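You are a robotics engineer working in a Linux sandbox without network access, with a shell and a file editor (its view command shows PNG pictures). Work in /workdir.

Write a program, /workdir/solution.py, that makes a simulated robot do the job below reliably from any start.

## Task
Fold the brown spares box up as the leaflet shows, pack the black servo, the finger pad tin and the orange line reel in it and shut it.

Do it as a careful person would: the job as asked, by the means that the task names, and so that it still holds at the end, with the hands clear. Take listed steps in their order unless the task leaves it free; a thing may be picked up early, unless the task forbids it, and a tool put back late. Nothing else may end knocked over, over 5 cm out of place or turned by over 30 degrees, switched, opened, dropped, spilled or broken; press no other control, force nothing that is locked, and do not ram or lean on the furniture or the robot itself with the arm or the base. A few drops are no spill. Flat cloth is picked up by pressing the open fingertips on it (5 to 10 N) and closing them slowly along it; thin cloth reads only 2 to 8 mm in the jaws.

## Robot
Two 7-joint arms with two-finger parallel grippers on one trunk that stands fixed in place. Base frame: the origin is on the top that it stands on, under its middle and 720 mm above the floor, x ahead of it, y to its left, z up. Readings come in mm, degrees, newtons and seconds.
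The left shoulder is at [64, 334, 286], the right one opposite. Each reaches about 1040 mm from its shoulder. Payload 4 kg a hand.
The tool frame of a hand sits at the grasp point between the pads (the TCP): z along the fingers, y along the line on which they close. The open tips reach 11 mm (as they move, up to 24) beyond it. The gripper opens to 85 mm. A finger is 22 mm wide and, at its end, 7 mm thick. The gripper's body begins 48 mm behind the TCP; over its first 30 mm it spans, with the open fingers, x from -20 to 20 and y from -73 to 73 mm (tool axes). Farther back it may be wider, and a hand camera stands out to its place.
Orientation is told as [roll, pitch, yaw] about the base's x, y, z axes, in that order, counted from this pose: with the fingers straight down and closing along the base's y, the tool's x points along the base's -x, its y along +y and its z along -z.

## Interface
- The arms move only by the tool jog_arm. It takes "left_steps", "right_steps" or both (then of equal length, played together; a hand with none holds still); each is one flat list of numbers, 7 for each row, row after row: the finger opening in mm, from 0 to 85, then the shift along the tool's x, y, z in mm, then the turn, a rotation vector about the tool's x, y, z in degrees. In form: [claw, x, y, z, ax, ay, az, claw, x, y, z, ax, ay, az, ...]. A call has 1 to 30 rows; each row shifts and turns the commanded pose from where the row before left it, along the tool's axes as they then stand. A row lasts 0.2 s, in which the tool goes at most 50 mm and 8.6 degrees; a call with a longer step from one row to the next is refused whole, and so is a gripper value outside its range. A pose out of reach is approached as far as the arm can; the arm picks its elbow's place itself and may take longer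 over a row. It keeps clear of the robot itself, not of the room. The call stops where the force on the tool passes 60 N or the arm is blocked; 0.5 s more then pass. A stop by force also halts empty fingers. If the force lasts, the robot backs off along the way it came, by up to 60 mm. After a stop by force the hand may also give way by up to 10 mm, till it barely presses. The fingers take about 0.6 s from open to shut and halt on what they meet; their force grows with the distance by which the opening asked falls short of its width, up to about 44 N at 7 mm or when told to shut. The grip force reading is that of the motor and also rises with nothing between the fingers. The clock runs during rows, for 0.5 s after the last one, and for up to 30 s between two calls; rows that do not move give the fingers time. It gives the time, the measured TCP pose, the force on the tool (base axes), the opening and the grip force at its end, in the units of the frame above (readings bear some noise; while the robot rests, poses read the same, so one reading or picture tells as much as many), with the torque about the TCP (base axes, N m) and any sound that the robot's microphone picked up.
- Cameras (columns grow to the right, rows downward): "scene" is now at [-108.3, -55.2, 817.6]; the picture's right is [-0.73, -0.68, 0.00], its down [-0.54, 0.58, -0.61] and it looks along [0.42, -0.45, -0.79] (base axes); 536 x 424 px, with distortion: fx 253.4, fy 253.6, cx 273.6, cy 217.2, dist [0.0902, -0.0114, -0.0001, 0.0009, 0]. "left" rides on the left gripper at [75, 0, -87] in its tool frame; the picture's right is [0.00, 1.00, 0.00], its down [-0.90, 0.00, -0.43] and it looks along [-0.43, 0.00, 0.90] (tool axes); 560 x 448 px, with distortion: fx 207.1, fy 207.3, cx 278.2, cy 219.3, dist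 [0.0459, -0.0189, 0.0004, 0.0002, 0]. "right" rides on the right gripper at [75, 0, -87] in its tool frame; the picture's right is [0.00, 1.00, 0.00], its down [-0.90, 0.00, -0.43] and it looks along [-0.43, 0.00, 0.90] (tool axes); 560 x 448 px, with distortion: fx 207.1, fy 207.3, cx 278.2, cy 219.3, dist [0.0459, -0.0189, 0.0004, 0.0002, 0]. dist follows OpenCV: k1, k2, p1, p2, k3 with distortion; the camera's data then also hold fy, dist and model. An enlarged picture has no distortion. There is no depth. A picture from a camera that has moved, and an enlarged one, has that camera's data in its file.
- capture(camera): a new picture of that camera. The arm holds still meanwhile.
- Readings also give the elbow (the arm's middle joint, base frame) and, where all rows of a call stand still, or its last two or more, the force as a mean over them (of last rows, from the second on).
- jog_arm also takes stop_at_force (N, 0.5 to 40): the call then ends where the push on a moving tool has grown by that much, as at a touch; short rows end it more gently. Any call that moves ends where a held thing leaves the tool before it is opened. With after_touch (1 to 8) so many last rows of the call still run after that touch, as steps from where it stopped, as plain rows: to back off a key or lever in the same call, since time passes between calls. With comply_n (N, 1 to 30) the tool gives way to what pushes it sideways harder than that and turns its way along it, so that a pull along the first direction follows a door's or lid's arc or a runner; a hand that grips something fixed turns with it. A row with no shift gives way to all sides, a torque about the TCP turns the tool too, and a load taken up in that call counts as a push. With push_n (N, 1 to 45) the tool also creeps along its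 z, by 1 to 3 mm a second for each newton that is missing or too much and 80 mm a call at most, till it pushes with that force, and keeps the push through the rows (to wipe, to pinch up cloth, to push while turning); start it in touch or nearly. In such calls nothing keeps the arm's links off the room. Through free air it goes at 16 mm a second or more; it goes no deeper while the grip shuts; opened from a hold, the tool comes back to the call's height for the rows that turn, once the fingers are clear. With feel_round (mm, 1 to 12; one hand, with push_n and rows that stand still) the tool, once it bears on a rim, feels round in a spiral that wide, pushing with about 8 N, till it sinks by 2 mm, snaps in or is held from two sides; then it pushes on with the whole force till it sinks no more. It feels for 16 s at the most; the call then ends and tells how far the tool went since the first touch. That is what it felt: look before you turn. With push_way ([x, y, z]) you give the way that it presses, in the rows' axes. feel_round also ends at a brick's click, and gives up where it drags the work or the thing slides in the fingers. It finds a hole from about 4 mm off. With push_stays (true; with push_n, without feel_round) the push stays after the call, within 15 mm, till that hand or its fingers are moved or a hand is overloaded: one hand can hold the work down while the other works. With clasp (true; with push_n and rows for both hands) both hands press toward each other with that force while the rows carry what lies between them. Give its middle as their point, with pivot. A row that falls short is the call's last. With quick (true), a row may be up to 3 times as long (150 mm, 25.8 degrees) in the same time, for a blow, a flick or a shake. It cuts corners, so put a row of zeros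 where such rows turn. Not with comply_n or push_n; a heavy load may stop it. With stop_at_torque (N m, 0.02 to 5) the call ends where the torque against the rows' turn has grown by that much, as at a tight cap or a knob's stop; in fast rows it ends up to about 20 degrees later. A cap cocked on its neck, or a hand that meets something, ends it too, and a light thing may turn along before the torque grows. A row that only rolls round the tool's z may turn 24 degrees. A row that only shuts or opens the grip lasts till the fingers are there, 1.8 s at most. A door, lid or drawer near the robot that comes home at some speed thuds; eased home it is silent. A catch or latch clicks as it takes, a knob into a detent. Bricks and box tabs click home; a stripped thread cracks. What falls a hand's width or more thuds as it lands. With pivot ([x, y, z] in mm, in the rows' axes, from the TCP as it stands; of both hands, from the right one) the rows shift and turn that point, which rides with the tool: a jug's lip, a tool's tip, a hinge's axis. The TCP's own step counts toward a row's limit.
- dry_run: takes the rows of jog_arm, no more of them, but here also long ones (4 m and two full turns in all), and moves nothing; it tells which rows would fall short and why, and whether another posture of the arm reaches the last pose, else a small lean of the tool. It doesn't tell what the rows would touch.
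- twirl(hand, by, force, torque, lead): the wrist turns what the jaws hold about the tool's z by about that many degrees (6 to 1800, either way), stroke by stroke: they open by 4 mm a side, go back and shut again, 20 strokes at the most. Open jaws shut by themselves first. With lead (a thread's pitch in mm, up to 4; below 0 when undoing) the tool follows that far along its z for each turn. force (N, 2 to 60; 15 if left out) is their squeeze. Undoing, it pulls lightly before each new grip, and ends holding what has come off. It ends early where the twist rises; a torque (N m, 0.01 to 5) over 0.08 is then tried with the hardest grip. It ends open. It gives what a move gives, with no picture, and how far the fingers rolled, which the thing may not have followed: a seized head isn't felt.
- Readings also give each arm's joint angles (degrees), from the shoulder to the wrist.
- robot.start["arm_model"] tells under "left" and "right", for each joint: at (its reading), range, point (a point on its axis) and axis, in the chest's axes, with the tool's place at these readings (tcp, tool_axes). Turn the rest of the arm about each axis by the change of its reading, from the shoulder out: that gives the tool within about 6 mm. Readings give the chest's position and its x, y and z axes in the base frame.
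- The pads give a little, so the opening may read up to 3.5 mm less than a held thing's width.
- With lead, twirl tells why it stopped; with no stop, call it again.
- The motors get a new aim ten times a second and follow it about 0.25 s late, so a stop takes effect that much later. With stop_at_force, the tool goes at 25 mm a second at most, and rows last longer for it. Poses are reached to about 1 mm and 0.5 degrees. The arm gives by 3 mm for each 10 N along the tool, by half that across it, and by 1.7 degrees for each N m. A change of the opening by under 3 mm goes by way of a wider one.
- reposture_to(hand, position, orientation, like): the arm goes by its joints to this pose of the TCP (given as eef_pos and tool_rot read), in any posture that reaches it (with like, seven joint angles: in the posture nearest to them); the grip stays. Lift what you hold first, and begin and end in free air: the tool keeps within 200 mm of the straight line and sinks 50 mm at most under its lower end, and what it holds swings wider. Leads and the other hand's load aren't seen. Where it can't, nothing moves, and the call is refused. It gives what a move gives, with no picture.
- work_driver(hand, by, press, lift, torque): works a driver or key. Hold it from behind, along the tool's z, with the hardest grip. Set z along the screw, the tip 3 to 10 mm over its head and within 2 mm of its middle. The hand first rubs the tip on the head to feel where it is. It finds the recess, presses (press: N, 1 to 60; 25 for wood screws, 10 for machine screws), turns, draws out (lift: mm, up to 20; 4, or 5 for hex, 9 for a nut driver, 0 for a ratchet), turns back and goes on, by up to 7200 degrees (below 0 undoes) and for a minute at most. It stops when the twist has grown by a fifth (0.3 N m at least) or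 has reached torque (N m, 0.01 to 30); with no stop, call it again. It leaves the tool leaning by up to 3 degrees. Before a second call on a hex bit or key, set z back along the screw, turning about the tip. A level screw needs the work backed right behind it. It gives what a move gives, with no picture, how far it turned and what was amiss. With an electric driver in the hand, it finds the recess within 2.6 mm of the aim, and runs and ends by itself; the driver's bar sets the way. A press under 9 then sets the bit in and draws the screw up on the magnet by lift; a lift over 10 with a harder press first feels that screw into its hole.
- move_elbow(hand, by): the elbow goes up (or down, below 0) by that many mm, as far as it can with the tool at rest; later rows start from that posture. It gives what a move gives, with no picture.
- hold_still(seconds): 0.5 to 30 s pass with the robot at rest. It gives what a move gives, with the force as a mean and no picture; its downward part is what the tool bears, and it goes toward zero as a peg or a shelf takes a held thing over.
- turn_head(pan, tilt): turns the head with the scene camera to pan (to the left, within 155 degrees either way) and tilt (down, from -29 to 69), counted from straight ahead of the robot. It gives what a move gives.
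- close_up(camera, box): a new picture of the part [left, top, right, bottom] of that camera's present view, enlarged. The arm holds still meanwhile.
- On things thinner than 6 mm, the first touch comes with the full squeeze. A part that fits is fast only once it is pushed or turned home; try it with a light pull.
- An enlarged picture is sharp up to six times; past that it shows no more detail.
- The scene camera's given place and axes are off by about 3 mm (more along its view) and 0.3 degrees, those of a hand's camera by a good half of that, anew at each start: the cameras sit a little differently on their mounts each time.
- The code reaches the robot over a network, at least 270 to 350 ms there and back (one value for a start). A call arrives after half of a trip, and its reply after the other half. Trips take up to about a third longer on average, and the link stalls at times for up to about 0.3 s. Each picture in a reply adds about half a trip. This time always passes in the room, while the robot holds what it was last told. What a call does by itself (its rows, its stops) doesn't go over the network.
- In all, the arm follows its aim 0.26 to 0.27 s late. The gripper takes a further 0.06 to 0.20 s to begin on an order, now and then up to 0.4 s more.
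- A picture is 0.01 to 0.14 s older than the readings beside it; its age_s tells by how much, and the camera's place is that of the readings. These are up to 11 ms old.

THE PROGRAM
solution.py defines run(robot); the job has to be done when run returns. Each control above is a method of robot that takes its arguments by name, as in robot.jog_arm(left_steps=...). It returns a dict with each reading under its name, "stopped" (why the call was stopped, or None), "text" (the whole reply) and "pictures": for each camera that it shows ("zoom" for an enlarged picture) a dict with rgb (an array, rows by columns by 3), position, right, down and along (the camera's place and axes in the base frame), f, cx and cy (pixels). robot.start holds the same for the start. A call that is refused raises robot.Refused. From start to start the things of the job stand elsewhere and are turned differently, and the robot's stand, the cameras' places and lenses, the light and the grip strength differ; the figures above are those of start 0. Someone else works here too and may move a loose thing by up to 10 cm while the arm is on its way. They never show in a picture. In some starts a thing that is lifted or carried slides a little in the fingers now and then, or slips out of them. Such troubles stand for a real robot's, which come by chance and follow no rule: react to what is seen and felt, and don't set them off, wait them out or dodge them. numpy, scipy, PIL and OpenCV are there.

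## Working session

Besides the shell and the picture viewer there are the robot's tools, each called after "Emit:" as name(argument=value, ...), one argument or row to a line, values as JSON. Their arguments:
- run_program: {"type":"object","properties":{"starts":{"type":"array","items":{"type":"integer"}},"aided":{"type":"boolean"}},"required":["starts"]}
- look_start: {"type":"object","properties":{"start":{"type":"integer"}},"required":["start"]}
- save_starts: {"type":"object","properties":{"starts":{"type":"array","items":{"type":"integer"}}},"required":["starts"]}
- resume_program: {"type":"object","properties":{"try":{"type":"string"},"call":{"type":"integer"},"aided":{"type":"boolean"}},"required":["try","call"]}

Start 0 reads:
time: 0.0
left_eef_pos: [374.7, -29.9, 285.8]
left_tool_rot: [0.0, 0.0, 0.0]
left_wrist_force: [-0.4, -0.5, -0.1]
left_wrist_torque: [0.0, 0.02, 0.04]
left_gripper_width: 85.1
left_grip_force: 0.1
left_joint angles: [48.3, 24.2, -0.5, 79.4, 0.2, 76.4, 131.2]
left_elbow: [178.7, 204.3, 671.0]
right_eef_pos: [212.1, -780.2, 244.4]
right_tool_rot: [0.0, 0.0, 0.0]
right_wrist_force: [0.1, -0.2, -0.8]
right_wrist_torque: [0.01, 0.0, 0.03]
right_gripper_width: 85.0
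right_grip_force: 0.1
right_joint angles: [-54.5, 26.5, 26.1, 86.0, -12.0, 70.3, -97.8]
right_elbow: [167.6, -491.8, 659.6]
chest position: [-0.1, 0.1, 285.8]
chest axes: [[1.0, 0.0, 0.0], [0.0, 1.0, 0.0], [0.0, 0.0, 1.0]]
head pan, tilt: [-46.9, 52.4]
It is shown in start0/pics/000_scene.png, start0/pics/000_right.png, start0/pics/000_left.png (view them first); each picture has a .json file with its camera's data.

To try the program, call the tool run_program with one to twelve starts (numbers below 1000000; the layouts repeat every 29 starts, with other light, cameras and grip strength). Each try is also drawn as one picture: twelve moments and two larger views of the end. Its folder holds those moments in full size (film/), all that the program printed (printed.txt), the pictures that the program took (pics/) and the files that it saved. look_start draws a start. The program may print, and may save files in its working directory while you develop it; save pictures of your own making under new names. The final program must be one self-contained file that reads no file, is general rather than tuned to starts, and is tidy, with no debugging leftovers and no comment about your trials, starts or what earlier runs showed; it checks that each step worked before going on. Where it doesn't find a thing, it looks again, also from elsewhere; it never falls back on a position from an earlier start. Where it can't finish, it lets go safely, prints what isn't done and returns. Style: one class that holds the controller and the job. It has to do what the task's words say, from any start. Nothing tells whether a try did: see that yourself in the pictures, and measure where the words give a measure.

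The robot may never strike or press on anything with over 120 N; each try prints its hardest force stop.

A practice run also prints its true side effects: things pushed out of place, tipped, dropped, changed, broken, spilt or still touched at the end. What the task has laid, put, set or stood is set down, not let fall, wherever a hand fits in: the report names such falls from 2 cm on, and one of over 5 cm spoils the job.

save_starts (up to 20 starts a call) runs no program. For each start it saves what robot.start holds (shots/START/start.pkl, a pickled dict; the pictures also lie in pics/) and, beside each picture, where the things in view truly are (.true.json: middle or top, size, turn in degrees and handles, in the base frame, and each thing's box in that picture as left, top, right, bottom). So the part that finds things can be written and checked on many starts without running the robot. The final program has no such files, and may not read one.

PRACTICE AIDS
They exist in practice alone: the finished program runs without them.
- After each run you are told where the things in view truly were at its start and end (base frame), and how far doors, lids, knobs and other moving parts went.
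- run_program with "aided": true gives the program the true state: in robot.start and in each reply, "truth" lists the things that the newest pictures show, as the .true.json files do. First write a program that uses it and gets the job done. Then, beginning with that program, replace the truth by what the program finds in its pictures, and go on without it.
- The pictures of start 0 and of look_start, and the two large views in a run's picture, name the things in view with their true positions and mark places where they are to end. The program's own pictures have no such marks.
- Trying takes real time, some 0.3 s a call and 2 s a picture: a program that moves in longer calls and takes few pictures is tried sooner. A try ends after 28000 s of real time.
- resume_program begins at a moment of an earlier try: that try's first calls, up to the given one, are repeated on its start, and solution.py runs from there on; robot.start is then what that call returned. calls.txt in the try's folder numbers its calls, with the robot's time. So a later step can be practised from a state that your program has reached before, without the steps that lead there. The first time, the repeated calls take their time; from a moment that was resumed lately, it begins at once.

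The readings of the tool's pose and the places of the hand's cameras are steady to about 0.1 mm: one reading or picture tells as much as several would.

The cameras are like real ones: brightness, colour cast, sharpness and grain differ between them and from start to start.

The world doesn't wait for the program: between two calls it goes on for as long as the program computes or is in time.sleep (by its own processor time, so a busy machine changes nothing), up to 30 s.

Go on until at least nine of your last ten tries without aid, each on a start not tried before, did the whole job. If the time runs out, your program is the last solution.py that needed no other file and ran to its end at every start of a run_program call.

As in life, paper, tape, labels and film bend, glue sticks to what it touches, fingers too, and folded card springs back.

```bash
cd /workdir; ls -laR . | head -60; cat start0/pics/*.json; nproc; free -g; python3 -V
```

```text
.:
total 16
drwxr-xr-x  4 agent agent 4096 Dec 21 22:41 .
drwxr-xr-x 22 root  root  4096 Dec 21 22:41 ..
drwxr-xr-x  2 agent agent 4096 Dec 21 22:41 pics
drwxr-xr-x  3 agent agent 4096 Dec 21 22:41 start0

./pics:
total 8
drwxr-xr-x 2 agent agent 4096 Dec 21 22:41 .
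drwxr-xr-x 4 agent agent 4096 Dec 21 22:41 ..

./start0:
total 12
drwxr-xr-x 3 agent agent 4096 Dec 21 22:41 .
drwxr-xr-x 4 agent agent 4096 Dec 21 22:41 ..
drwxr-xr-x 2 agent agent 4096 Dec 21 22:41 pics

./start0/pics:
total 892
drwxr-xr-x 2 agent agent   4096 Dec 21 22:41 .
drwxr-xr-x 3 agent agent   4096 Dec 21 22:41 ..
-rw-r--r-- 1 agent agent    269 Jan  1  1970 000_left.json
-rw-r--r-- 1 agent agent 304654 Jan  1  1970 000_left.png
-rw-r--r-- 1 agent agent    269 Jan  1  1970 000_right.json
-rw-r--r-- 1 agent agent 282660 Jan  1  1970 000_right.png
-rw-r--r-- 1 agent agent    276 Jan  1  1970 000_scene.json
-rw-r--r-- 1 agent agent 295186 Jan  1  1970 000_scene.png
{"position": [299.5, -29.7, 372.8], "right": [0.0006, 1.0, 0.0016], "down": [0.9025, -0.0012, 0.4308], "along": [0.4308, 0.0012, -0.9025], "f": 207.1, "cx": 278.2, "cy": 219.3, "fy": 207.3, "dist": [0.0459, -0.0189, 0.0004, 0.0002, 0], "model": "radial", "age_s": 0.04}{"position": [137.7, -780.1, 331.7], "right": [0.0006, 1.0, 0.0017], "down": [0.9024, -0.0012, 0.431], "along": [0.431, 0.0013, -0.9024], "f": 207.1, "cx": 278.2, "cy": 219.3, "fy": 207.3, "dist": [0.0459, -0.0189, 0.0004, 0.0002, 0], "model": "radial", "age_s": 0.028}{"position": [-108.3, -55.2, 817.6], "right": [-0.7297, -0.6838, 0.0], "down": [-0.5414, 0.5778, -0.6107], "along": [0.4176, -0.4457, -0.7918], "f": 253.4, "cx": 273.6, "cy": 217.2, "fy": 253.6, "dist": [0.0902, -0.0114, -0.0001, 0.0009, 0], "model": "radial", "age_s": 0.024}2
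               total        used        free      shared  buff/cache   available
Mem:               3           0           3           0           0           3
Swap:              0           0           0
Python 3.13.15
```

View /workdir/start0/pics/000_scene.png

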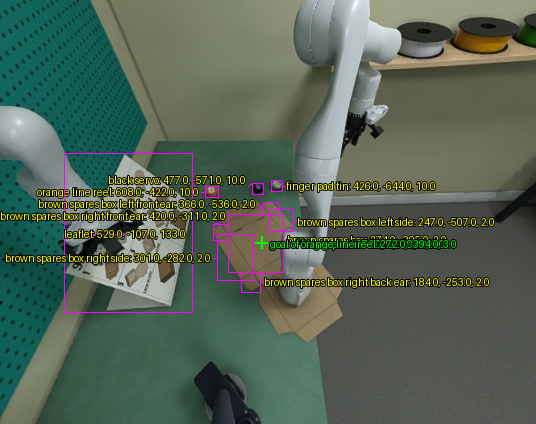

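View /workdir/start0/pics/000_right.png

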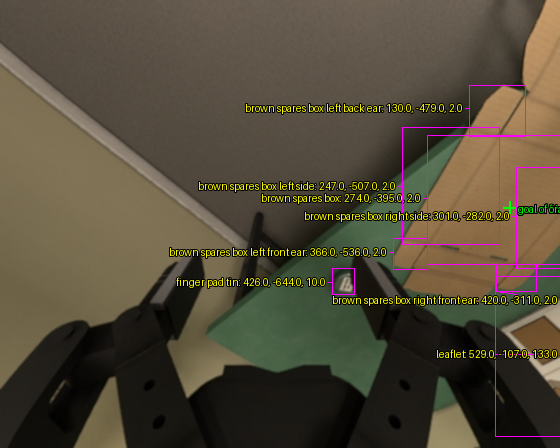

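View /workdir/start0/pics/000_left.png

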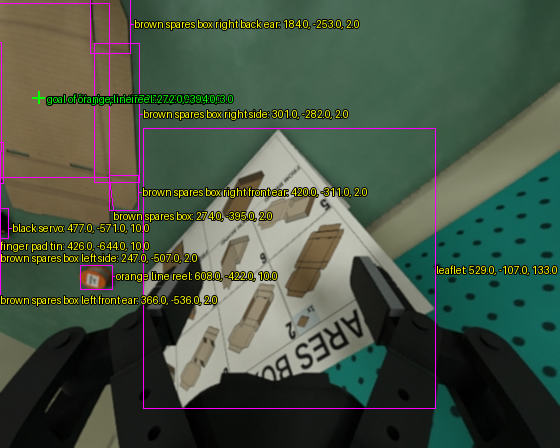

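Emit:
save_starts(
  starts=[0,1,2,3,4,5,6,7,8,9,10,11,12,13,14,15,16,17,18,19],
)

```text
shots/0: start.pkl, pics/000_scene.true.json, pics/000_right.true.json, pics/000_left.true.json
shots/1: start.pkl, pics/000_scene.true.json, pics/000_right.true.json, pics/000_left.true.json
shots/2: start.pkl, pics/000_scene.true.json, pics/000_right.true.json, pics/000_left.true.json
shots/3: start.pkl, pics/000_scene.true.json, pics/000_right.true.json, pics/000_left.true.json
shots/4: start.pkl, pics/000_scene.true.json, pics/000_right.true.json, pics/000_left.true.json
shots/5: start.pkl, pics/000_scene.true.json, pics/000_right.true.json, pics/000_left.true.json
shots/6: start.pkl, pics/000_scene.true.json, pics/000_right.true.json, pics/000_left.true.json
shots/7: start.pkl, pics/000_scene.true.json, pics/000_right.true.json, pics/000_left.true.json
shots/8: start.pkl, pics/000_scene.true.json, pics/000_right.true.json, pics/000_left.true.json
shots/9: start.pkl, pics/000_scene.true.json, pics/000_right.true.json, pics/000_left.true.json
shots/10: start.pkl, pics/000_scene.true.json, pics/000_right.true.json, pics/000_left.true.json
shots/11: start.pkl, pics/000_scene.true.json, pics/000_right.true.json, pics/000_left.true.json
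shots/12: start.pkl, pics/000_scene.true.json, pics/000_right.true.json, pics/000_left.true.json
shots/13: start.pkl, pics/000_scene.true.json, pics/000_right.true.json, pics/000_left.true.json
shots/14: start.pkl, pics/000_scene.true.json, pics/000_right.true.json, pics/000_left.true.json
shots/15: start.pkl, pics/000_scene.true.json, pics/000_right.true.json, pics/000_left.true.json
shots/16: start.pkl, pics/000_scene.true.json, pics/000_right.true.json, pics/000_left.true.json
shots/17: start.pkl, pics/000_scene.true.json, pics/000_right.true.json, pics/000_left.true.json
shots/18: start.pkl, pics/000_scene.true.json, pics/000_right.true.json, pics/000_left.true.json
shots/19: start.pkl, pics/000_scene.true.json, pics/000_right.true.json, pics/000_left.true.json
```

```bash
cd /workdir; ls shots/0 shots/0/pics; cat shots/0/pics/000_scene.true.json; python3 -c "
import pickle
s=pickle.load(open('shots/0/start.pkl','rb'))
for k,v in s.items():
    if k=='pictures':
        for c,p in v.items(): print(c,{a:(b if a!='rgb' else b.shape) for a,b in p.items()})
    else: print(k,v)
"; pip list 2>/dev/null
```

```text
shots/0:
pics
start.pkl

shots/0/pics:
000_left.json
000_left.png
000_left.true.json
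000_right.json
000_right.png
000_right.true.json
000_scene.json
000_scene.png
000_scene.true.json
{"time_s": 0.0, "things": [{"name": "brown spares box", "centre": [274.0, -395.0, 2.0], "size": [183.0, 193.0, 3.0], "yaw": 76.0, "tilt": 0, "foot_top_z": [0.0, 3.0], "box": [228, 214, 283, 272]}, {"name": "black servo", "centre": [477.0, -571.0, 10.0], "size": [54.0, 41.0, 20.0], "yaw": -32.0, "tilt": 0, "foot_top_z": [0.0, 20.0], "box": [252, 183, 263, 194]}, {"name": "brown spares box inside", "top": [272.0, -394.0, 3.0], "size": [156.0, 156.0], "yaw": 76.0}, {"name": "finger pad tin", "centre": [426.0, -644.0, 10.0], "size": [49.0, 49.0, 19.0], "yaw": 170.0, "tilt": 0, "foot_top_z": [0.0, 19.0], "box": [271, 180, 282, 191]}, {"name": "orange line reel", "centre": [608.0, -422.0, 10.0], "size": [50.0, 50.0, 19.0], "yaw": 155.0, "tilt": 0, "foot_top_z": [0.0, 19.0], "box": [205, 186, 218, 197]}, {"name": "leaflet", "centre": [529.0, -107.0, 133.0], "size": [420.0, 193.0, 265.0], "yaw": -44.0, "tilt": 0, "foot_top_z": [0.0, 265.0], "box": [64, 153, 192, 312]}, {"name": "brown spares box left side", "centre": [247.0, -507.0, 2.0], "moves": "turns", "axis": [-0.97, 0.24, 0.0], "pivot": [253.0, -483.0, 2.0], "now": 0.0, "shut_open": [90.0, 0.0], "box": [269, 209, 293, 231]}, {"name": "brown spares box left front ear", "centre": [366.0, -536.0, 2.0], "handles": [[390.0, -532.0, 2.0]], "moves": "turns", "axis": [-0.24, -0.97, 0.0], "pivot": [337.0, -530.0, 2.0], "now": -0.0, "shut_open": [90.0, 0.0], "box": [262, 202, 278, 214]}, {"name": "brown spares box right side", "centre": [301.0, -282.0, 2.0], "moves": "turns", "axis": [0.97, -0.24, 0.0], "pivot": [296.0, -306.0, 2.0], "now": 0.0, "shut_open": [90.0, 0.0], "box": [217, 234, 253, 280]}, {"name": "brown spares box left back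 ear", "centre": [130.0, -479.0, 2.0], "handles": [[111.0, -464.0, 2.0]], "moves": "turns", "axis": [0.24, 0.97, 0.0], "pivot": [156.0, -486.0, 2.0], "now": 0.0, "shut_open": [90.0, 0.0]}, {"name": "brown spares box right front ear", "centre": [420.0, -311.0, 2.0], "handles": [[442.0, -320.0, 2.0]], "moves": "turns", "axis": [-0.24, -0.97, 0.0], "pivot": [392.0, -303.0, 2.0], "now": -0.0, "shut_open": [90.0, 0.0], "box": [213, 224, 228, 240]}, {"name": "brown spares box right back ear", "centre": [184.0, -253.0, 2.0], "handles": [[163.0, -253.0, 2.0]], "moves": "turns", "axis": [0.24, 0.97, 0.0], "pivot": [211.0, -259.0, 2.0], "now": 0.0, "shut_open": [90.0, 0.0], "box": [241, 272, 260, 292]}]}stopped None
text time: 0.0
left_eef_pos: [374.7, -29.9, 285.8]
left_tool_rot: [0.0, 0.0, 0.0]
left_wrist_force: [-0.4, -0.5, -0.1]
left_wrist_torque: [0.0, 0.02, 0.04]
left_gripper_width: 85.1
left_grip_force: 0.1
left_joint angles: [48.3, 24.2, -0.5, 79.4, 0.2, 76.4, 131.2]
left_elbow: [178.7, 204.3, 671.0]
right_eef_pos: [212.1, -780.2, 244.4]
right_tool_rot: [0.0, 0.0, 0.0]
right_wrist_force: [0.1, -0.2, -0.8]
right_wrist_torque: [0.01, 0.0, 0.03]
right_gripper_width: 85.0
right_grip_force: 0.1
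right_joint angles: [-54.5, 26.5, 26.1, 86.0, -12.0, 70.3, -97.8]
right_elbow: [167.6, -491.8, 659.6]
chest position: [-0.1, 0.1, 285.8]
chest axes: [[1.0, 0.0, 0.0], [0.0, 1.0, 0.0], [0.0, 0.0, 1.0]]
head pan, tilt: [-46.9, 52.4]
time 0.0
left_eef_pos [374.7, -29.9, 285.8]
left_tool_rot [0.0, 0.0, 0.0]
left_wrist_force [-0.4, -0.5, -0.1]
left_wrist_torque [0.0, 0.02, 0.04]
left_gripper_width 85.1
left_grip_force 0.1
left_joint angles [48.3, 24.2, -0.5, 79.4, 0.2, 76.4, 131.2]
left_elbow [178.7, 204.3, 671.0]
right_eef_pos [212.1, -780.2, 244.4]
right_tool_rot [0.0, 0.0, 0.0]
right_wrist_force [0.1, -0.2, -0.8]
right_wrist_torque [0.01, 0.0, 0.03]
right_gripper_width 85.0
right_grip_force 0.1
right_joint angles [-54.5, 26.5, 26.1, 86.0, -12.0, 70.3, -97.8]
right_elbow [167.6, -491.8, 659.6]
chest position [-0.1, 0.1, 285.8]
chest axes [[1.0, 0.0, 0.0], [0.0, 1.0, 0.0], [0.0, 0.0, 1.0]]
head pan, tilt [-46.9, 52.4]
scene {'position': array([-108.3,  -55.2,  817.6]), 'right': array([-0.7297, -0.6838,  0.    ]), 'down': array([-0.5414,  0.5778, -0.6107]), 'along': array([ 0.4176, -0.4457, -0.7918]), 'f': 253.4, 'cx': 273.6, 'cy': 217.2, 'fy': 253.6, 'dist': array([ 0.0902, -0.0114, -0.0001,  0.0009,  0.    ]), 'model': 'radial', 'age_s': 0.024, 'rgb': (424, 536, 3)}
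right {'position': array([ 137.7, -780.1,  331.7]), 'right': array([6.0e-04, 1.0e+00, 1.7e-03]), 'down': array([ 0.9024, -0.0012,  0.431 ]), 'along': array([ 0.431 ,  0.0013, -0.9024]), 'f': 207.1, 'cx': 278.2, 'cy': 219.3, 'fy': 207.3, 'dist': array([ 0.0459, -0.0189,  0.0004,  0.0002,  0.    ]), 'model': 'radial', 'age_s': 0.028, 'rgb': (448, 560, 3)}
left {'position': array([299.5, -29.7, 372.8]), 'right': array([6.0e-04, 1.0e+00, 1.6e-03]), 'down': array([ 0.9025, -0.0012,  0.4308]), 'along': array([ 0.4308,  0.0012, -0.9025]), 'f': 207.1, 'cx': 278.2, 'cy': 219.3, 'fy': 207.3, 'dist': array([ 0.0459, -0.0189,  0.0004,  0.0002,  0.    ]), 'model': 'radial', 'age_s': 0.04, 'rgb': (448, 560, 3)}
arm_model {'left': {'at': [48.31, 24.25, -0.51, 79.38, 0.21, 76.37, 131.17], 'range': [[-175.0, 175.0], [-126.0, 126.0], [-175.0, 175.0], [2.0, 145.0], [-175.0, 175.0], [-117.0, 117.0], [-175.0, 175.0]], 'point': [[60.0, 330.0, -128.3], [64.0, 333.6, 0.0], [126.2, 273.3, 191.9], [178.9, 204.6, 383.7], [307.5, 47.9, 334.6], [375.1, -29.7, 309.7], [375.0, -29.8, 142.2]], 'axis': [[0.0, 0.0, -1.0], [0.7467, 0.6651, 0.0], [0.2732, -0.3067, 0.9118], [0.7521, 0.6591, -0.0036], [0.6399, -0.7315, -0.2356], [0.7527, 0.6584, -0.0001], [0.0, -0.0001, -1.0]], 'slides': [False, False, False, False, False, False, False], 'tcp': [375.0, -29.9, 0.2], 'tool_axes': [[-1.0, -0.0001, 0.0], [-0.0001, 1.0, -0.0001], [0.0, -0.0001, -1.0]]}, 'right': {'at': [-54.48, 26.48, 26.07, 86.01, -12.01, 70.3, -97.77], 'range': [[-175.0, 175.0], [-126.0, 126.0], [-175.0, 175.0], [2.0, 145.0], [-175.0, 175.0], [-117.0, 117.0], [-175.0, 175.0]], 'point': [[60.0, -330.0, -128.3], [55.6, -333.1, 0.0], [104.9, -413.2, 188.4], [165.5, -488.2, 375.4], [198.2, -681.4, 303.9], [211.8, -780.1, 268.2], [212.0, -780.1, 100.7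]], 'axis': [[0.0, 0.0, 1.0], [0.8139, 0.581, 0.0], [-0.259, 0.3628, -0.8951], [0.9596, 0.2017, -0.1959], [-0.1272, 0.9328, 0.3371], [0.9908, 0.1351, 0.0], [0.0, 0.0, 1.0]], 'slides': [False, False, False, False, False, False, False], 'tcp': [212.0, -780.1, -41.3], 'tool_axes': [[-1.0, 0.0001, 0.0], [0.0001, 1.0, 0.0], [0.0, 0.0, -1.0]]}}
```

Emit:
save_starts(
  starts=[20,21,22,23,24,25,26,27,28],
)

```text
shots/20: start.pkl, pics/000_scene.true.json, pics/000_right.true.json, pics/000_left.true.json
shots/21: start.pkl, pics/000_scene.true.json, pics/000_right.true.json, pics/000_left.true.json
shots/22: start.pkl, pics/000_scene.true.json, pics/000_right.true.json, pics/000_left.true.json
shots/23: start.pkl, pics/000_scene.true.json, pics/000_right.true.json, pics/000_left.true.json
shots/24: start.pkl, pics/000_scene.true.json, pics/000_right.true.json, pics/000_left.true.json
shots/25: start.pkl, pics/000_scene.true.json, pics/000_right.true.json, pics/000_left.true.json
shots/26: start.pkl, pics/000_scene.true.json, pics/000_right.true.json, pics/000_left.true.json
shots/27: start.pkl, pics/000_scene.true.json, pics/000_right.true.json, pics/000_left.true.json
shots/28: start.pkl, pics/000_scene.true.json, pics/000_right.true.json, pics/000_left.true.json
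```

```bash
cd /workdir; cat > /tmp/mont.py <<'E'
import pickle,cv2,numpy as np,json
for g in range(4):
    ims=[]
    for s in range(g*8,min(29,g*8+8)):
        st=pickle.load(open(f'shots/{s}/start.pkl','rb'))
        im=st['pictures']['scene']['rgb'][:,:,::-1].copy()
        im=cv2.resize(im,(536,424))
        cv2.putText(im,str(s),(5,25),0,1,(0,0,255),2)
        ims.append(im)
    while len(ims)<8: ims.append(np.zeros_like(ims[0]))
    cv2.imwrite(f'/tmp/m{g}.png',np.vstack([np.hstack(ims[:4]),np.hstack(ims[4:])]))
for s in range(29):
    st=pickle.load(open(f'shots/{s}/start.pkl','rb'))
    T={}
    for c in ['scene','left','right']:
        for t in json.load(open(f'shots/{s}/pics/000_{c}.true.json'))['things']: T[t['name']]=t
    print(s,st['left_eef_pos'],st['right_eef_pos'],st['chest position'],st['head pan, tilt'],st['pictures']['scene']['rgb'].shape,st['pictures']['scene']['f'],st['pictures']['left']['f'])
    for n,t in T.items():
        if 'moves' in t: continue
        print('    ',n,t.get('centre',t.get('top')),t['size'],t['yaw'])
E
python3 /tmp/mont.py
```

```text
0 [374.7, -29.9, 285.8] [212.1, -780.2, 244.4] [-0.1, 0.1, 285.8] [-46.9, 52.4] (424, 536, 3) 253.4 207.1
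     brown spares box [274.0, -395.0, 2.0] [183.0, 193.0, 3.0] 76.0
     black servo [477.0, -571.0, 10.0] [54.0, 41.0, 20.0] -32.0
     brown spares box inside [272.0, -394.0, 3.0] [156.0, 156.0] 76.0
     finger pad tin [426.0, -644.0, 10.0] [49.0, 49.0, 19.0] 170.0
     orange line reel [608.0, -422.0, 10.0] [50.0, 50.0, 19.0] 155.0
     leaflet [529.0, -107.0, 133.0] [420.0, 193.0, 265.0] -44.0
1 [372.9, -49.8, 233.7] [456.5, -598.0, 278.4] [-0.1, -0.1, 285.8] [15.6, 68.8] (424, 536, 3) 230.9 207.1
     brown spares box [182.0, 86.0, 2.0] [183.0, 193.0, 3.0] 17.0
     black servo [147.0, -233.0, 10.0] [54.0, 41.0, 20.0] -152.0
     brown spares box inside [182.0, 87.0, 3.0] [156.0, 156.0] 17.0
     finger pad tin [56.0, -216.0, 10.0] [49.0, 49.0, 19.0] -157.0
     orange line reel [272.0, -225.0, 10.0] [50.0, 50.0, 19.0] 97.0
     leaflet [523.0, 153.0, 133.0] [420.0, 193.0, 265.0] -92.0
2 [440.2, 133.2, 283.6] [479.2, -256.3, 272.5] [0.1, 0.0, 285.8] [-22.2, 64.8] (424, 536, 3) 194.4 207.1
     brown spares box [225.0, 120.0, 2.0] [183.0, 193.0, 3.0] -5.0
     black servo [64.0, -155.0, 10.0] [54.0, 41.0, 20.0] 34.0
     brown spares box inside [225.0, 122.0, 3.0] [156.0, 156.0] -5.0
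     finger pad tin [166.0, -149.0, 10.0] [49.0, 49.0, 19.0] -140.0
     orange line reel [465.0, -87.0, 10.0] [50.0, 50.0, 19.0] 90.0
     leaflet [515.0, 276.0, 133.0] [420.0, 193.0, 265.0] -86.0
3 [494.4, 385.9, 240.8] [448.1, -103.7, 257.2] [-0.0, -0.1, 285.8] [20.4, 68.8] (424, 536, 3) 256.8 207.1
     brown spares box [233.0, 197.0, 2.0] [183.0, 193.0, 3.0] -5.0
     black servo [169.0, -198.0, 10.0] [54.0, 41.0, 20.0] 165.0
     brown spares box inside [233.0, 199.0, 3.0] [156.0, 156.0] -5.0
     finger pad tin [261.0, -74.0, 10.0] [49.0, 49.0, 19.0] -125.0
     orange line reel [399.0, -44.0, 10.0] [50.0, 50.0, 19.0] 27.0
     leaflet [490.0, 226.0, 133.0] [420.0, 193.0, 265.0] -90.0
4 [375.1, -28.3, 276.4] [212.1, -780.3, 244.6] [-0.1, -0.1, 286.0] [-26.9, 50.6] (424, 536, 3) 192.3 207.1
     brown spares box [312.0, -425.0, 2.0] [183.0, 193.0, 3.0] 18.0
     black servo [511.0, -378.0, 10.0] [54.0, 41.0, 20.0] -103.0
     brown spares box inside [312.0, -424.0, 3.0] [156.0, 156.0] 18.0
     finger pad tin [494.0, -666.0, 10.0] [49.0, 49.0, 19.0] 139.0
     orange line reel [563.0, -531.0, 10.0] [50.0, 50.0, 19.0] 55.0
     leaflet [422.0, -25.0, 133.0] [420.0, 193.0, 265.0] -34.0
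5 [451.5, 88.0, 305.6] [438.7, -389.6, 291.1] [-0.1, 0.1, 285.9] [0.7, 67.7] (424, 536, 3) 228.9 207.1
     brown spares box [186.0, 62.0, 2.0] [183.0, 193.0, 3.0] -17.0
     black servo [193.0, -233.0, 10.0] [54.0, 41.0, 20.0] 95.0
     brown spares box inside [187.0, 64.0, 3.0] [156.0, 156.0] -17.0
     finger pad tin [16.0, -152.0, 10.0] [49.0, 49.0, 19.0] 132.0
     orange line reel [351.0, -109.0, 10.0] [50.0, 50.0, 19.0] -1.0
     leaflet [498.0, 222.0, 133.0] [420.0, 193.0, 265.0] -95.0
6 [376.2, -6.2, 319.4] [212.3, -780.4, 244.2] [-0.1, -0.1, 285.6] [-23.5, 58.5] (424, 536, 3) 237.0 207.1
     brown spares box [262.0, -264.0, 2.0] [183.0, 193.0, 3.0] 71.0
     black servo [549.0, -523.0, 10.0] [54.0, 41.0, 20.0] -80.0
     brown spares box inside [260.0, -263.0, 3.0] [156.0, 156.0] 71.0
     finger pad tin [384.0, -461.0, 10.0] [49.0, 49.0, 19.0] -135.0
     orange line reel [608.0, -432.0, 10.0] [50.0, 50.0, 19.0] -154.0
     leaflet [325.0, 44.0, 133.0] [420.0, 193.0, 265.0] -43.0
7 [376.4, -10.3, 297.6] [499.2, -335.5, 244.2] [-0.1, 0.0, 285.9] [-29.8, 58.0] (424, 536, 3) 268.4 207.1
     brown spares box [319.0, -390.0, 2.0] [183.0, 193.0, 3.0] 40.0
     black servo [434.0, -639.0, 10.0] [54.0, 41.0, 20.0] 124.0
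     brown spares box inside [318.0, -389.0, 3.0] [156.0, 156.0] 40.0
     finger pad tin [557.0, -625.0, 10.0] [49.0, 49.0, 19.0] 148.0
     orange line reel [558.0, -497.0, 10.0] [50.0, 50.0, 19.0] 91.0
     leaflet [448.0, -14.0, 133.0] [420.0, 193.0, 265.0] -51.0
8 [421.2, 184.8, 288.5] [482.5, -250.9, 329.0] [0.0, -0.0, 285.9] [-13.7, 68.8] (424, 536, 3) 262.3 207.1
     brown spares box [261.0, 147.0, 2.0] [183.0, 193.0, 3.0] 4.0
     black servo [186.0, -198.0, 10.0] [54.0, 41.0, 20.0] -17.0
     brown spares box inside [261.0, 149.0, 3.0] [156.0, 156.0] 4.0
     finger pad tin [185.0, -110.0, 10.0] [49.0, 49.0, 19.0] -99.0
     orange line reel [323.0, -158.0, 10.0] [50.0, 50.0, 19.0] -28.0
     leaflet [517.0, 153.0, 133.0] [420.0, 193.0, 265.0] -87.0
9 [374.2, 38.0, 279.7] [452.7, -417.6, 246.6] [-0.1, 0.0, 285.7] [5.8, 67.2] (424, 536, 3) 226.9 207.1
     brown spares box [156.0, 147.0, 2.0] [183.0, 193.0, 3.0] 4.0
     black servo [157.0, -128.0, 10.0] [54.0, 41.0, 20.0] 74.0
     brown spares box inside [156.0, 148.0, 3.0] [156.0, 156.0] 4.0
     finger pad tin [223.0, -304.0, 10.0] [49.0, 49.0, 19.0] 34.0
     orange line reel [295.0, -130.0, 10.0] [50.0, 50.0, 19.0] -84.0
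     leaflet [506.0, 189.0, 133.0] [420.0, 193.0, 265.0] -93.0
10 [376.2, -8.5, 282.9] [498.7, -335.3, 244.3] [-0.0, -0.0, 285.8] [-48.0, 46.3] (424, 536, 3) 207.2 207.1
     brown spares box [298.0, -388.0, 2.0] [183.0, 193.0, 3.0] 56.0
     black servo [426.0, -625.0, 10.0] [54.0, 41.0, 20.0] -110.0
     brown spares box inside [297.0, -387.0, 3.0] [156.0, 156.0] 56.0
     finger pad tin [485.0, -560.0, 10.0] [49.0, 49.0, 19.0] 134.0
     orange line reel [632.0, -613.0, 10.0] [50.0, 50.0, 19.0] 91.0
     leaflet [479.0, -60.0, 133.0] [420.0, 193.0, 265.0] -50.0
11 [369.2, -72.5, 342.6] [211.9, -780.3, 244.3] [0.0, 0.2, 285.6] [-29.8, 60.2] (424, 536, 3) 213.0 207.1
     brown spares box [191.0, -216.0, 2.0] [183.0, 193.0, 3.0] 29.0
     black servo [322.0, -484.0, 10.0] [54.0, 41.0, 20.0] -30.0
     brown spares box inside [190.0, -215.0, 3.0] [156.0, 156.0] 29.0
     finger pad tin [361.0, -575.0, 10.0] [49.0, 49.0, 19.0] -83.0
     orange line reel [578.0, -392.0, 10.0] [50.0, 50.0, 19.0] 74.0
     leaflet [397.0, 43.0, 133.0] [420.0, 193.0, 265.0] -41.0
12 [538.3, -74.9, 284.9] [498.9, -335.3, 244.5] [-0.0, -0.1, 285.8] [-42.1, 63.4] (424, 536, 3) 265.7 207.1
     brown spares box [212.0, -213.0, 2.0] [183.0, 193.0, 3.0] 75.0
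     black servo [286.0, -540.0, 10.0] [54.0, 41.0, 20.0] 23.0
     brown spares box inside [210.0, -212.0, 3.0] [156.0, 156.0] 75.0
     finger pad tin [467.0, -590.0, 10.0] [49.0, 49.0, 19.0] 155.0
     orange line reel [436.0, -430.0, 10.0] [50.0, 50.0, 19.0] 165.0
     leaflet [433.0, 35.0, 133.0] [420.0, 193.0, 265.0] -43.0
13 [452.3, 82.8, 308.0] [458.1, -292.4, 325.1] [-0.0, 0.0, 285.8] [15.6, 68.7] (424, 536, 3) 242.4 207.1
     brown spares box [192.0, 140.0, 2.0] [183.0, 193.0, 3.0] -19.0
     black servo [44.0, -211.0, 10.0] [54.0, 41.0, 20.0] -23.0
     brown spares box inside [193.0, 142.0, 3.0] [156.0, 156.0] -19.0
     finger pad tin [143.0, -237.0, 10.0] [49.0, 49.0, 19.0] 167.0
     orange line reel [378.0, -135.0, 10.0] [50.0, 50.0, 19.0] -105.0
     leaflet [509.0, 190.0, 133.0] [420.0, 193.0, 265.0] -90.0
14 [453.4, -76.2, 341.8] [499.0, -335.2, 244.2] [0.1, -0.1, 285.8] [-32.2, 54.6] (424, 536, 3) 239.8 207.1
     brown spares box [296.0, -409.0, 2.0] [183.0, 193.0, 3.0] 15.0
     black servo [473.0, -679.0, 10.0] [54.0, 41.0, 20.0] -162.0
     brown spares box inside [295.0, -407.0, 3.0] [156.0, 156.0] 15.0
     finger pad tin [517.0, -510.0, 10.0] [49.0, 49.0, 19.0] 157.0
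     orange line reel [667.0, -415.0, 10.0] [50.0, 50.0, 19.0] -84.0
     leaflet [423.0, -12.0, 133.0] [420.0, 193.0, 265.0] -54.0
15 [375.2, -29.1, 250.2] [499.0, -335.5, 249.9] [-0.0, 0.1, 285.9] [-14.4, 59.5] (424, 536, 3) 191.7 207.1
     brown spares box [242.0, -196.0, 2.0] [183.0, 193.0, 3.0] 78.0
     black servo [244.0, -458.0, 10.0] [54.0, 41.0, 20.0] -44.0
     brown spares box inside [240.0, -196.0, 3.0] [156.0, 156.0] 78.0
     finger pad tin [419.0, -571.0, 10.0] [49.0, 49.0, 19.0] 59.0
     orange line reel [443.0, -476.0, 10.0] [50.0, 50.0, 19.0] 94.0
     leaflet [425.0, 27.0, 133.0] [420.0, 193.0, 265.0] -45.0
16 [543.3, 6.0, 325.2] [419.9, -465.7, 262.7] [0.0, 0.0, 285.7] [-5.0, 66.0] (424, 536, 3) 199.7 207.1
     brown spares box [200.0, 107.0, 2.0] [183.0, 193.0, 3.0] -9.0
     black servo [229.0, -231.0, 10.0] [54.0, 41.0, 20.0] -113.0
     brown spares box inside [200.0, 108.0, 3.0] [156.0, 156.0] -9.0
     finger pad tin [404.0, -256.0, 10.0] [49.0, 49.0, 19.0] 76.0
     orange line reel [218.0, -333.0, 10.0] [50.0, 50.0, 19.0] -145.0
     leaflet [510.0, 97.0, 133.0] [420.0, 193.0, 265.0] -86.0
17 [451.8, 566.8, 307.6] [376.1, 18.0, 328.5] [-0.0, -0.1, 285.7] [28.9, 65.1] (424, 536, 3) 195.3 207.1
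     brown spares box [259.0, 289.0, 2.0] [183.0, 193.0, 3.0] 17.0
     black servo [91.0, -174.0, 10.0] [54.0, 41.0, 20.0] -64.0
     brown spares box inside [258.0, 291.0, 3.0] [156.0, 156.0] 17.0
     finger pad tin [96.0, 142.0, 10.0] [49.0, 49.0, 19.0] 12.0
     orange line reel [238.0, -94.0, 10.0] [50.0, 50.0, 19.0] 108.0
     leaflet [530.0, 357.0, 133.0] [420.0, 193.0, 265.0] -88.0
18 [375.1, -29.0, 245.2] [211.9, -780.3, 244.9] [-0.1, -0.0, 285.8] [-30.2, 57.5] (424, 536, 3) 265.6 207.1
     brown spares box [292.0, -342.0, 2.0] [183.0, 193.0, 3.0] 22.0
     black servo [387.0, -595.0, 10.0] [54.0, 41.0, 20.0] 102.0
     brown spares box inside [292.0, -340.0, 3.0] [156.0, 156.0] 22.0
     finger pad tin [467.0, -653.0, 10.0] [49.0, 49.0, 19.0] 157.0
     orange line reel [569.0, -484.0, 10.0] [50.0, 50.0, 19.0] -138.0
     leaflet [488.0, -65.0, 133.0] [420.0, 193.0, 265.0] -46.0
19 [371.7, -57.9, 239.4] [498.9, -335.5, 244.2] [0.1, 0.1, 285.8] [-45.9, 48.0] (424, 536, 3) 195.4 207.1
     brown spares box [306.0, -405.0, 2.0] [183.0, 193.0, 3.0] 77.0
     black servo [506.0, -663.0, 10.0] [54.0, 41.0, 20.0] -108.0
     brown spares box inside [304.0, -405.0, 3.0] [156.0, 156.0] 77.0
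     finger pad tin [600.0, -481.0, 10.0] [49.0, 49.0, 19.0] -133.0
     orange line reel [431.0, -624.0, 10.0] [50.0, 50.0, 19.0] 166.0
     leaflet [534.0, -159.0, 133.0] [420.0, 193.0, 265.0] -54.0
20 [429.7, 163.6, 302.4] [486.0, -312.6, 308.7] [-0.1, 0.1, 285.7] [9.5, 62.7] (424, 536, 3) 223.2 207.1
     brown spares box [208.0, 111.0, 2.0] [183.0, 193.0, 3.0] 14.0
     black servo [9.0, -190.0, 10.0] [54.0, 41.0, 20.0] 54.0
     brown spares box inside [207.0, 113.0, 3.0] [156.0, 156.0] 14.0
     finger pad tin [311.0, -127.0, 10.0] [49.0, 49.0, 19.0] 126.0
     orange line reel [405.0, -179.0, 10.0] [50.0, 50.0, 19.0] -166.0
     leaflet [525.0, 105.0, 133.0] [420.0, 193.0, 265.0] -92.0
21 [433.1, 154.6, 336.4] [434.0, -152.0, 305.1] [-0.1, -0.1, 285.8] [10.8, 65.3] (424, 536, 3) 215.4 207.1
     brown spares box [180.0, 138.0, 2.0] [183.0, 193.0, 3.0] 10.0
     black servo [204.0, -116.0, 10.0] [54.0, 41.0, 20.0] -159.0
     brown spares box inside [180.0, 139.0, 3.0] [156.0, 156.0] 10.0
     finger pad tin [377.0, -39.0, 10.0] [49.0, 49.0, 19.0] -118.0
     orange line reel [377.0, -118.0, 10.0] [50.0, 50.0, 19.0] 75.0
     leaflet [468.0, 263.0, 133.0] [420.0, 193.0, 265.0] -83.0
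22 [542.0, -40.9, 332.0] [499.1, -335.6, 244.2] [0.1, 0.1, 285.8] [-25.0, 58.6] (424, 536, 3) 211.4 207.1
     brown spares box [302.0, -366.0, 2.0] [183.0, 193.0, 3.0] 64.0
     black servo [438.0, -623.0, 10.0] [54.0, 41.0, 20.0] 22.0
     brown spares box inside [300.0, -366.0, 3.0] [156.0, 156.0] 64.0
     finger pad tin [540.0, -514.0, 10.0] [49.0, 49.0, 19.0] -79.0
     orange line reel [651.0, -454.0, 10.0] [50.0, 50.0, 19.0] 101.0
     leaflet [569.0, -141.0, 133.0] [420.0, 193.0, 265.0] -48.0
     tape roll [330.0, 259.0, 562.0] [108.0, 36.0, 108.0] -45.0
23 [375.8, 14.4, 278.4] [484.4, -363.4, 252.5] [0.0, 0.0, 285.9] [-5.3, 66.9] (424, 536, 3) 235.0 207.1
     brown spares box [196.0, 104.0, 2.0] [183.0, 193.0, 3.0] -18.0
     black servo [166.0, -173.0, 10.0] [54.0, 41.0, 20.0] 113.0
     brown spares box inside [197.0, 105.0, 3.0] [156.0, 156.0] -18.0
     finger pad tin [352.0, -264.0, 10.0] [49.0, 49.0, 19.0] 137.0
     orange line reel [313.0, -115.0, 10.0] [50.0, 50.0, 19.0] 150.0
     leaflet [521.0, 86.0, 133.0] [420.0, 193.0, 265.0] -95.0
24 [369.1, -72.6, 341.4] [499.0, -335.5, 244.0] [0.1, -0.1, 285.8] [-29.7, 59.9] (424, 536, 3) 271.5 207.1
     brown spares box [233.0, -232.0, 2.0] [183.0, 193.0, 3.0] 59.0
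     black servo [480.0, -580.0, 10.0] [54.0, 41.0, 20.0] 70.0
     brown spares box inside [231.0, -231.0, 3.0] [156.0, 156.0] 59.0
     finger pad tin [500.0, -407.0, 10.0] [49.0, 49.0, 19.0] 125.0
     orange line reel [431.0, -452.0, 10.0] [50.0, 50.0, 19.0] 155.0
     leaflet [356.0, 37.0, 133.0] [420.0, 193.0, 265.0] -44.0
25 [536.0, -89.1, 249.2] [429.7, -520.3, 257.3] [0.1, 0.0, 285.7] [-36.6, 61.5] (424, 536, 3) 197.0 207.1
     brown spares box [54.0, -174.0, 2.0] [183.0, 193.0, 3.0] -1.0
     black servo [-1.0, -428.0, 10.0] [54.0, 41.0, 20.0] -11.0
     brown spares box inside [54.0, -172.0, 3.0] [156.0, 156.0] -1.0
     finger pad tin [203.0, -419.0, 10.0] [49.0, 49.0, 19.0] 81.0
     orange line reel [311.0, -499.0, 10.0] [50.0, 50.0, 19.0] 159.0
     leaflet [422.0, -210.0, 133.0] [420.0, 193.0, 265.0] -89.0
     tape roll [566.0, 200.0, 562.0] [108.0, 36.0, 108.0] -90.0
26 [536.5, -87.6, 312.1] [499.1, -335.3, 244.5] [-0.2, 0.1, 285.8] [-33.7, 58.3] (424, 536, 3) 254.8 207.1
     brown spares box [306.0, -320.0, 2.0] [183.0, 193.0, 3.0] 54.0
     black servo [420.0, -565.0, 10.0] [54.0, 41.0, 20.0] -48.0
     brown spares box inside [305.0, -319.0, 3.0] [156.0, 156.0] 54.0
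     finger pad tin [281.0, -540.0, 10.0] [49.0, 49.0, 19.0] -85.0
     orange line reel [494.0, -511.0, 10.0] [50.0, 50.0, 19.0] 144.0
     leaflet [470.0, -71.0, 133.0] [420.0, 193.0, 265.0] -45.0
27 [375.5, -20.6, 244.7] [499.1, -335.4, 244.6] [0.1, 0.0, 285.8] [-52.6, 51.7] (424, 536, 3) 195.2 207.1
     brown spares box [275.0, -396.0, 2.0] [183.0, 193.0, 3.0] 76.0
     black servo [494.0, -643.0, 10.0] [54.0, 41.0, 20.0] 160.0
     brown spares box inside [274.0, -396.0, 3.0] [156.0, 156.0] 76.0
     finger pad tin [543.0, -478.0, 10.0] [49.0, 49.0, 19.0] -59.0
     orange line reel [586.0, -366.0, 10.0] [50.0, 50.0, 19.0] -113.0
     leaflet [440.0, -32.0, 133.0] [420.0, 193.0, 265.0] -45.0
28 [374.2, -37.4, 279.0] [498.9, -335.2, 244.3] [-0.1, -0.0, 285.7] [-26.9, 61.1] (424, 536, 3) 223.8 207.1
     brown spares box [271.0, -289.0, 2.0] [183.0, 193.0, 3.0] 51.0
     black servo [452.0, -433.0, 10.0] [54.0, 41.0, 20.0] -166.0
     brown spares box inside [270.0, -288.0, 3.0] [156.0, 156.0] 51.0
     finger pad tin [336.0, -542.0, 10.0] [49.0, 49.0, 19.0] 69.0
     orange line reel [517.0, -495.0, 10.0] [50.0, 50.0, 19.0] -101.0
     leaflet [411.0, -31.0, 133.0] [420.0, 193.0, 265.0] -49.0
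```

View /tmp/m0.png

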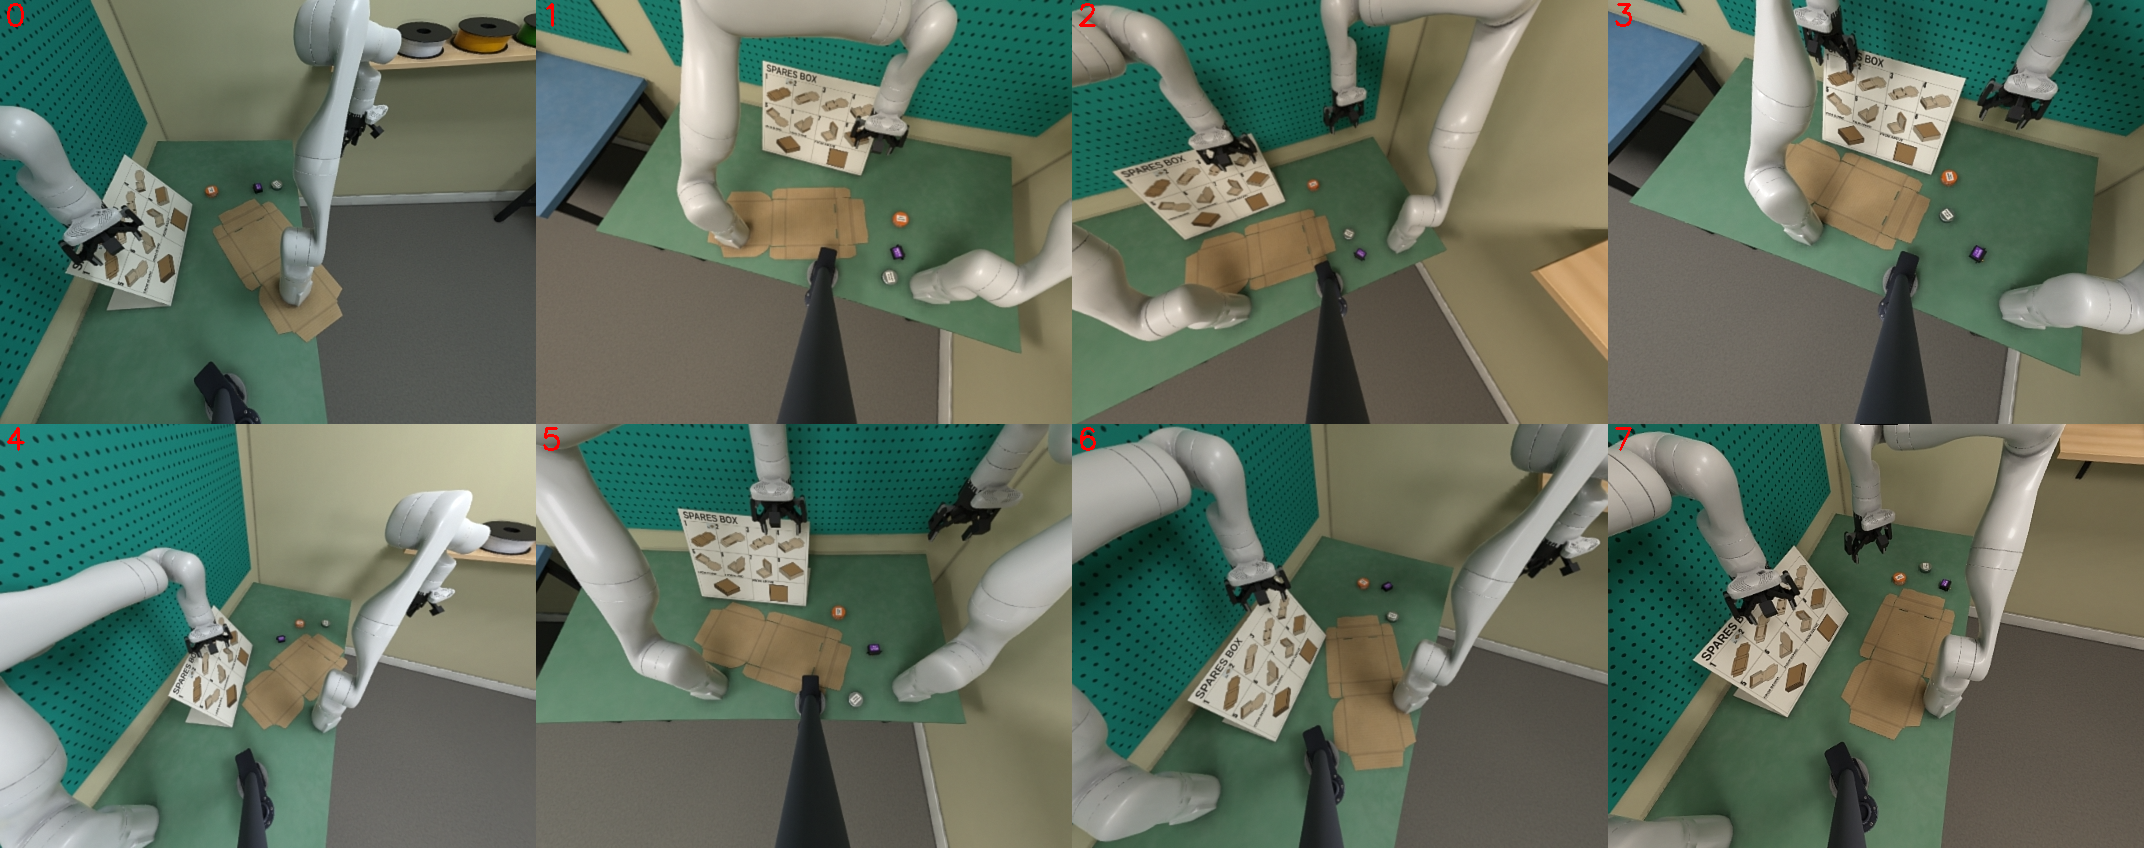

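```bash
cd /workdir; cat > solution.py <<'E'
import numpy as np, cv2, json
def run(robot):
    print(json.dumps(robot.start.get('truth'),default=str))
    # move the right hand aside
    r=robot.jog_arm(left_steps=[85,0,40,-30,0,0,0]*5)
    print(r['text'])
    print(r.keys())
    for box in ([160,80,290,190],[165,85,225,135],[215,85,280,135],[165,115,225,160],[215,115,280,160],[165,140,280,190],[155,170,325,280],[230,180,320,270],[155,170,245,260]):
        r=robot.close_up(camera='scene',box=box)
        print(r['text'])
        print({k:(v if k!='rgb' else v.shape) for k,v in r['pictures']['zoom'].items()})
E
```

```text
(no output)
```

Emit:
run_program(
  starts=[5],
  aided=true,
)

```text
start 5: the program ran to its end; ended at 7 s after 10 calls; force stops 0; side effects: none; picture: runs/003_start5/film.png
truly, at the start (base frame, mm): brown spares box middle [186.0, 62.0, 2.0], turned -17.0 degrees; black servo middle [193.0, -233.0, 10.0], turned 95.0 degrees; brown spares box inside top [187.0, 64.0, 3.0], turned -17.0 degrees; finger pad tin middle [16.0, -152.0, 10.0], turned 132.0 degrees; orange line reel middle [351.0, -109.0, 10.0], turned -1.0 degrees; leaflet middle [498.0, 222.0, 133.0], turned -95.0 degrees; brown spares box right back ear middle [333.0, 143.0, 2.0], turned to 0.0 degrees (shut 90.0, open 0.0); brown spares box right side middle [297.0, 28.0, 2.0], turned to 0.0 degrees (shut 90.0, open 0.0); brown spares box right lid wing middle [359.0, 260.0, 2.0], turned to 0.0 degrees (shut 90.0, open 0.0); brown spares box back wall middle [222.0, 178.0, 2.0], turned to -0.0 degrees (shut 90.0, open 0.0); brown spares box right front ear middle [261.0, -89.0, 2.0], turned to -0.0 degrees (shut 90.0, open 0.0); brown spares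 box lid middle [257.0, 289.0, 2.0], turned to 0.0 degrees (shut 90.0, open 0.0)
truly, at the end (base frame, mm): brown spares box middle [186.0, 62.0, 2.0], turned -17.0 degrees; black servo middle [193.0, -233.0, 10.0], turned 95.0 degrees; brown spares box inside top [187.0, 64.0, 3.0], turned -17.0 degrees; finger pad tin middle [16.0, -152.0, 10.0], turned 132.0 degrees; orange line reel middle [351.0, -109.0, 10.0], turned -1.0 degrees; leaflet middle [498.0, 222.0, 133.0], turned -95.0 degrees
truly, parts that move: brown spares box right back ear turns from 90 (shut) to 0 (open) degrees: 0 at the start, 0 to 0 on the way, 0 at the end; brown spares box right side turns from 90 (shut) to 0 (open) degrees: 0 at the start, 0 to 0 on the way, 0 at the end; brown spares box right lid wing turns from 90 (shut) to 0 (open) degrees: 0 at the start, 0 to 0 on the way, 0 at the end; brown spares box back wall turns from 90 (shut) to 0 (open) degrees: -0 at the start, -0 to -0 on the way, -0 at the end; brown spares box right front ear turns from 90 (shut) to 0 (open) degrees: -0 at the start, -0 to -0 on the way, -0 at the end; brown spares box lid turns from 90 (shut) to 0 (open) degrees: 0 at the start, 0 to 0 on the way, 0 at the end
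an f, cx and cy of its own
{'position': array([-1.027e+02,  6.000e-01,  8.010e+02]), 'right': array([ 0.0117, -0.9999,  0.    ]), 'down': array([-0.9252, -0.0108, -0.3794]), 'along': array([ 0.3793,  0.0044, -0.9252]), 'f': 1992.2, 'cx': 933.4, 'cy': 1116.2, 'age_s': 0.016, 'rgb': (421, 536, 3)}
8.38 times; it has an f, cx and cy of its own
{'position': array([-1.027e+02,  6.000e-01,  8.010e+02]), 'right': array([ 0.0117, -0.9999,  0.    ]), 'down': array([-0.9252, -0.0108, -0.3794]), 'along': array([ 0.3793,  0.0044, -0.9252]), 'f': 1917.8, 'cx': 483.3, 'cy': 1087.9, 'age_s': 0.041, 'rgb': (421, 536, 3)}
9.16 times; it has an f, cx and cy of its own
{'position': array([-1.027e+02,  6.000e-01,  8.010e+02]), 'right': array([ 0.0117, -0.9999,  0.    ]), 'down': array([-0.9252, -0.0108, -0.3794]), 'along': array([ 0.3793,  0.0044, -0.9252]), 'f': 2095.6, 'cx': 972.5, 'cy': 924.7, 'age_s': 0.022, 'rgb': (421, 536, 3)}
8.33 times; it has an f, cx and cy of its own
{'position': array([-1.027e+02,  6.000e-01,  8.010e+02]), 'right': array([ 0.0117, -0.9999,  0.    ]), 'down': array([-0.9252, -0.0108, -0.3794]), 'along': array([ 0.3793,  0.0044, -0.9252]), 'f': 1906.2, 'cx': 482.9, 'cy': 864.4, 'age_s': 0.043, 'rgb': (421, 536, 3)}
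4.74 times; it has an f, cx and cy of its own
{'position': array([-1.027e+02,  6.000e-01,  8.010e+02]), 'right': array([ 0.0117, -0.9999,  0.    ]), 'down': array([-0.9252, -0.0108, -0.3794]), 'along': array([ 0.3793,  0.0044, -0.9252]), 'f': 1085.9, 'cx': 505.7, 'cy': 454.9, 'age_s': 0.03, 'rgb': (421, 536, 3)}
3.20 times; it has an f, cx and cy of its own
{'position': array([-1.027e+02,  6.000e-01,  8.010e+02]), 'right': array([ 0.0117, -0.9999,  0.    ]), 'down': array([-0.9252, -0.0108, -0.3794]), 'along': array([ 0.3793,  0.0044, -0.9252]), 'f': 733.5, 'cx': 372.1, 'cy': 185.9, 'age_s': 0.031, 'rgb': (421, 536, 3)}
4.70 times; it has an f, cx and cy of its own
{'position': array([-1.027e+02,  6.000e-01,  8.010e+02]), 'right': array([ 0.0117, -0.9999,  0.    ]), 'down': array([-0.9252, -0.0108, -0.3794]), 'along': array([ 0.3793,  0.0044, -0.9252]), 'f': 1076.3, 'cx': 261.5, 'cy': 174.2, 'age_s': 0.022, 'rgb': (421, 536, 3)}
4.71 times; it has an f, cx and cy of its own
{'position': array([-1.027e+02,  6.000e-01,  8.010e+02]), 'right': array([ 0.0117, -0.9999,  0.    ]), 'down': array([-0.9252, -0.0108, -0.3794]), 'along': array([ 0.3793,  0.0044, -0.9252]), 'f': 1077.3, 'cx': 608.2, 'cy': 220.7, 'age_s': 0.02, 'rgb': (421, 536, 3)}
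```

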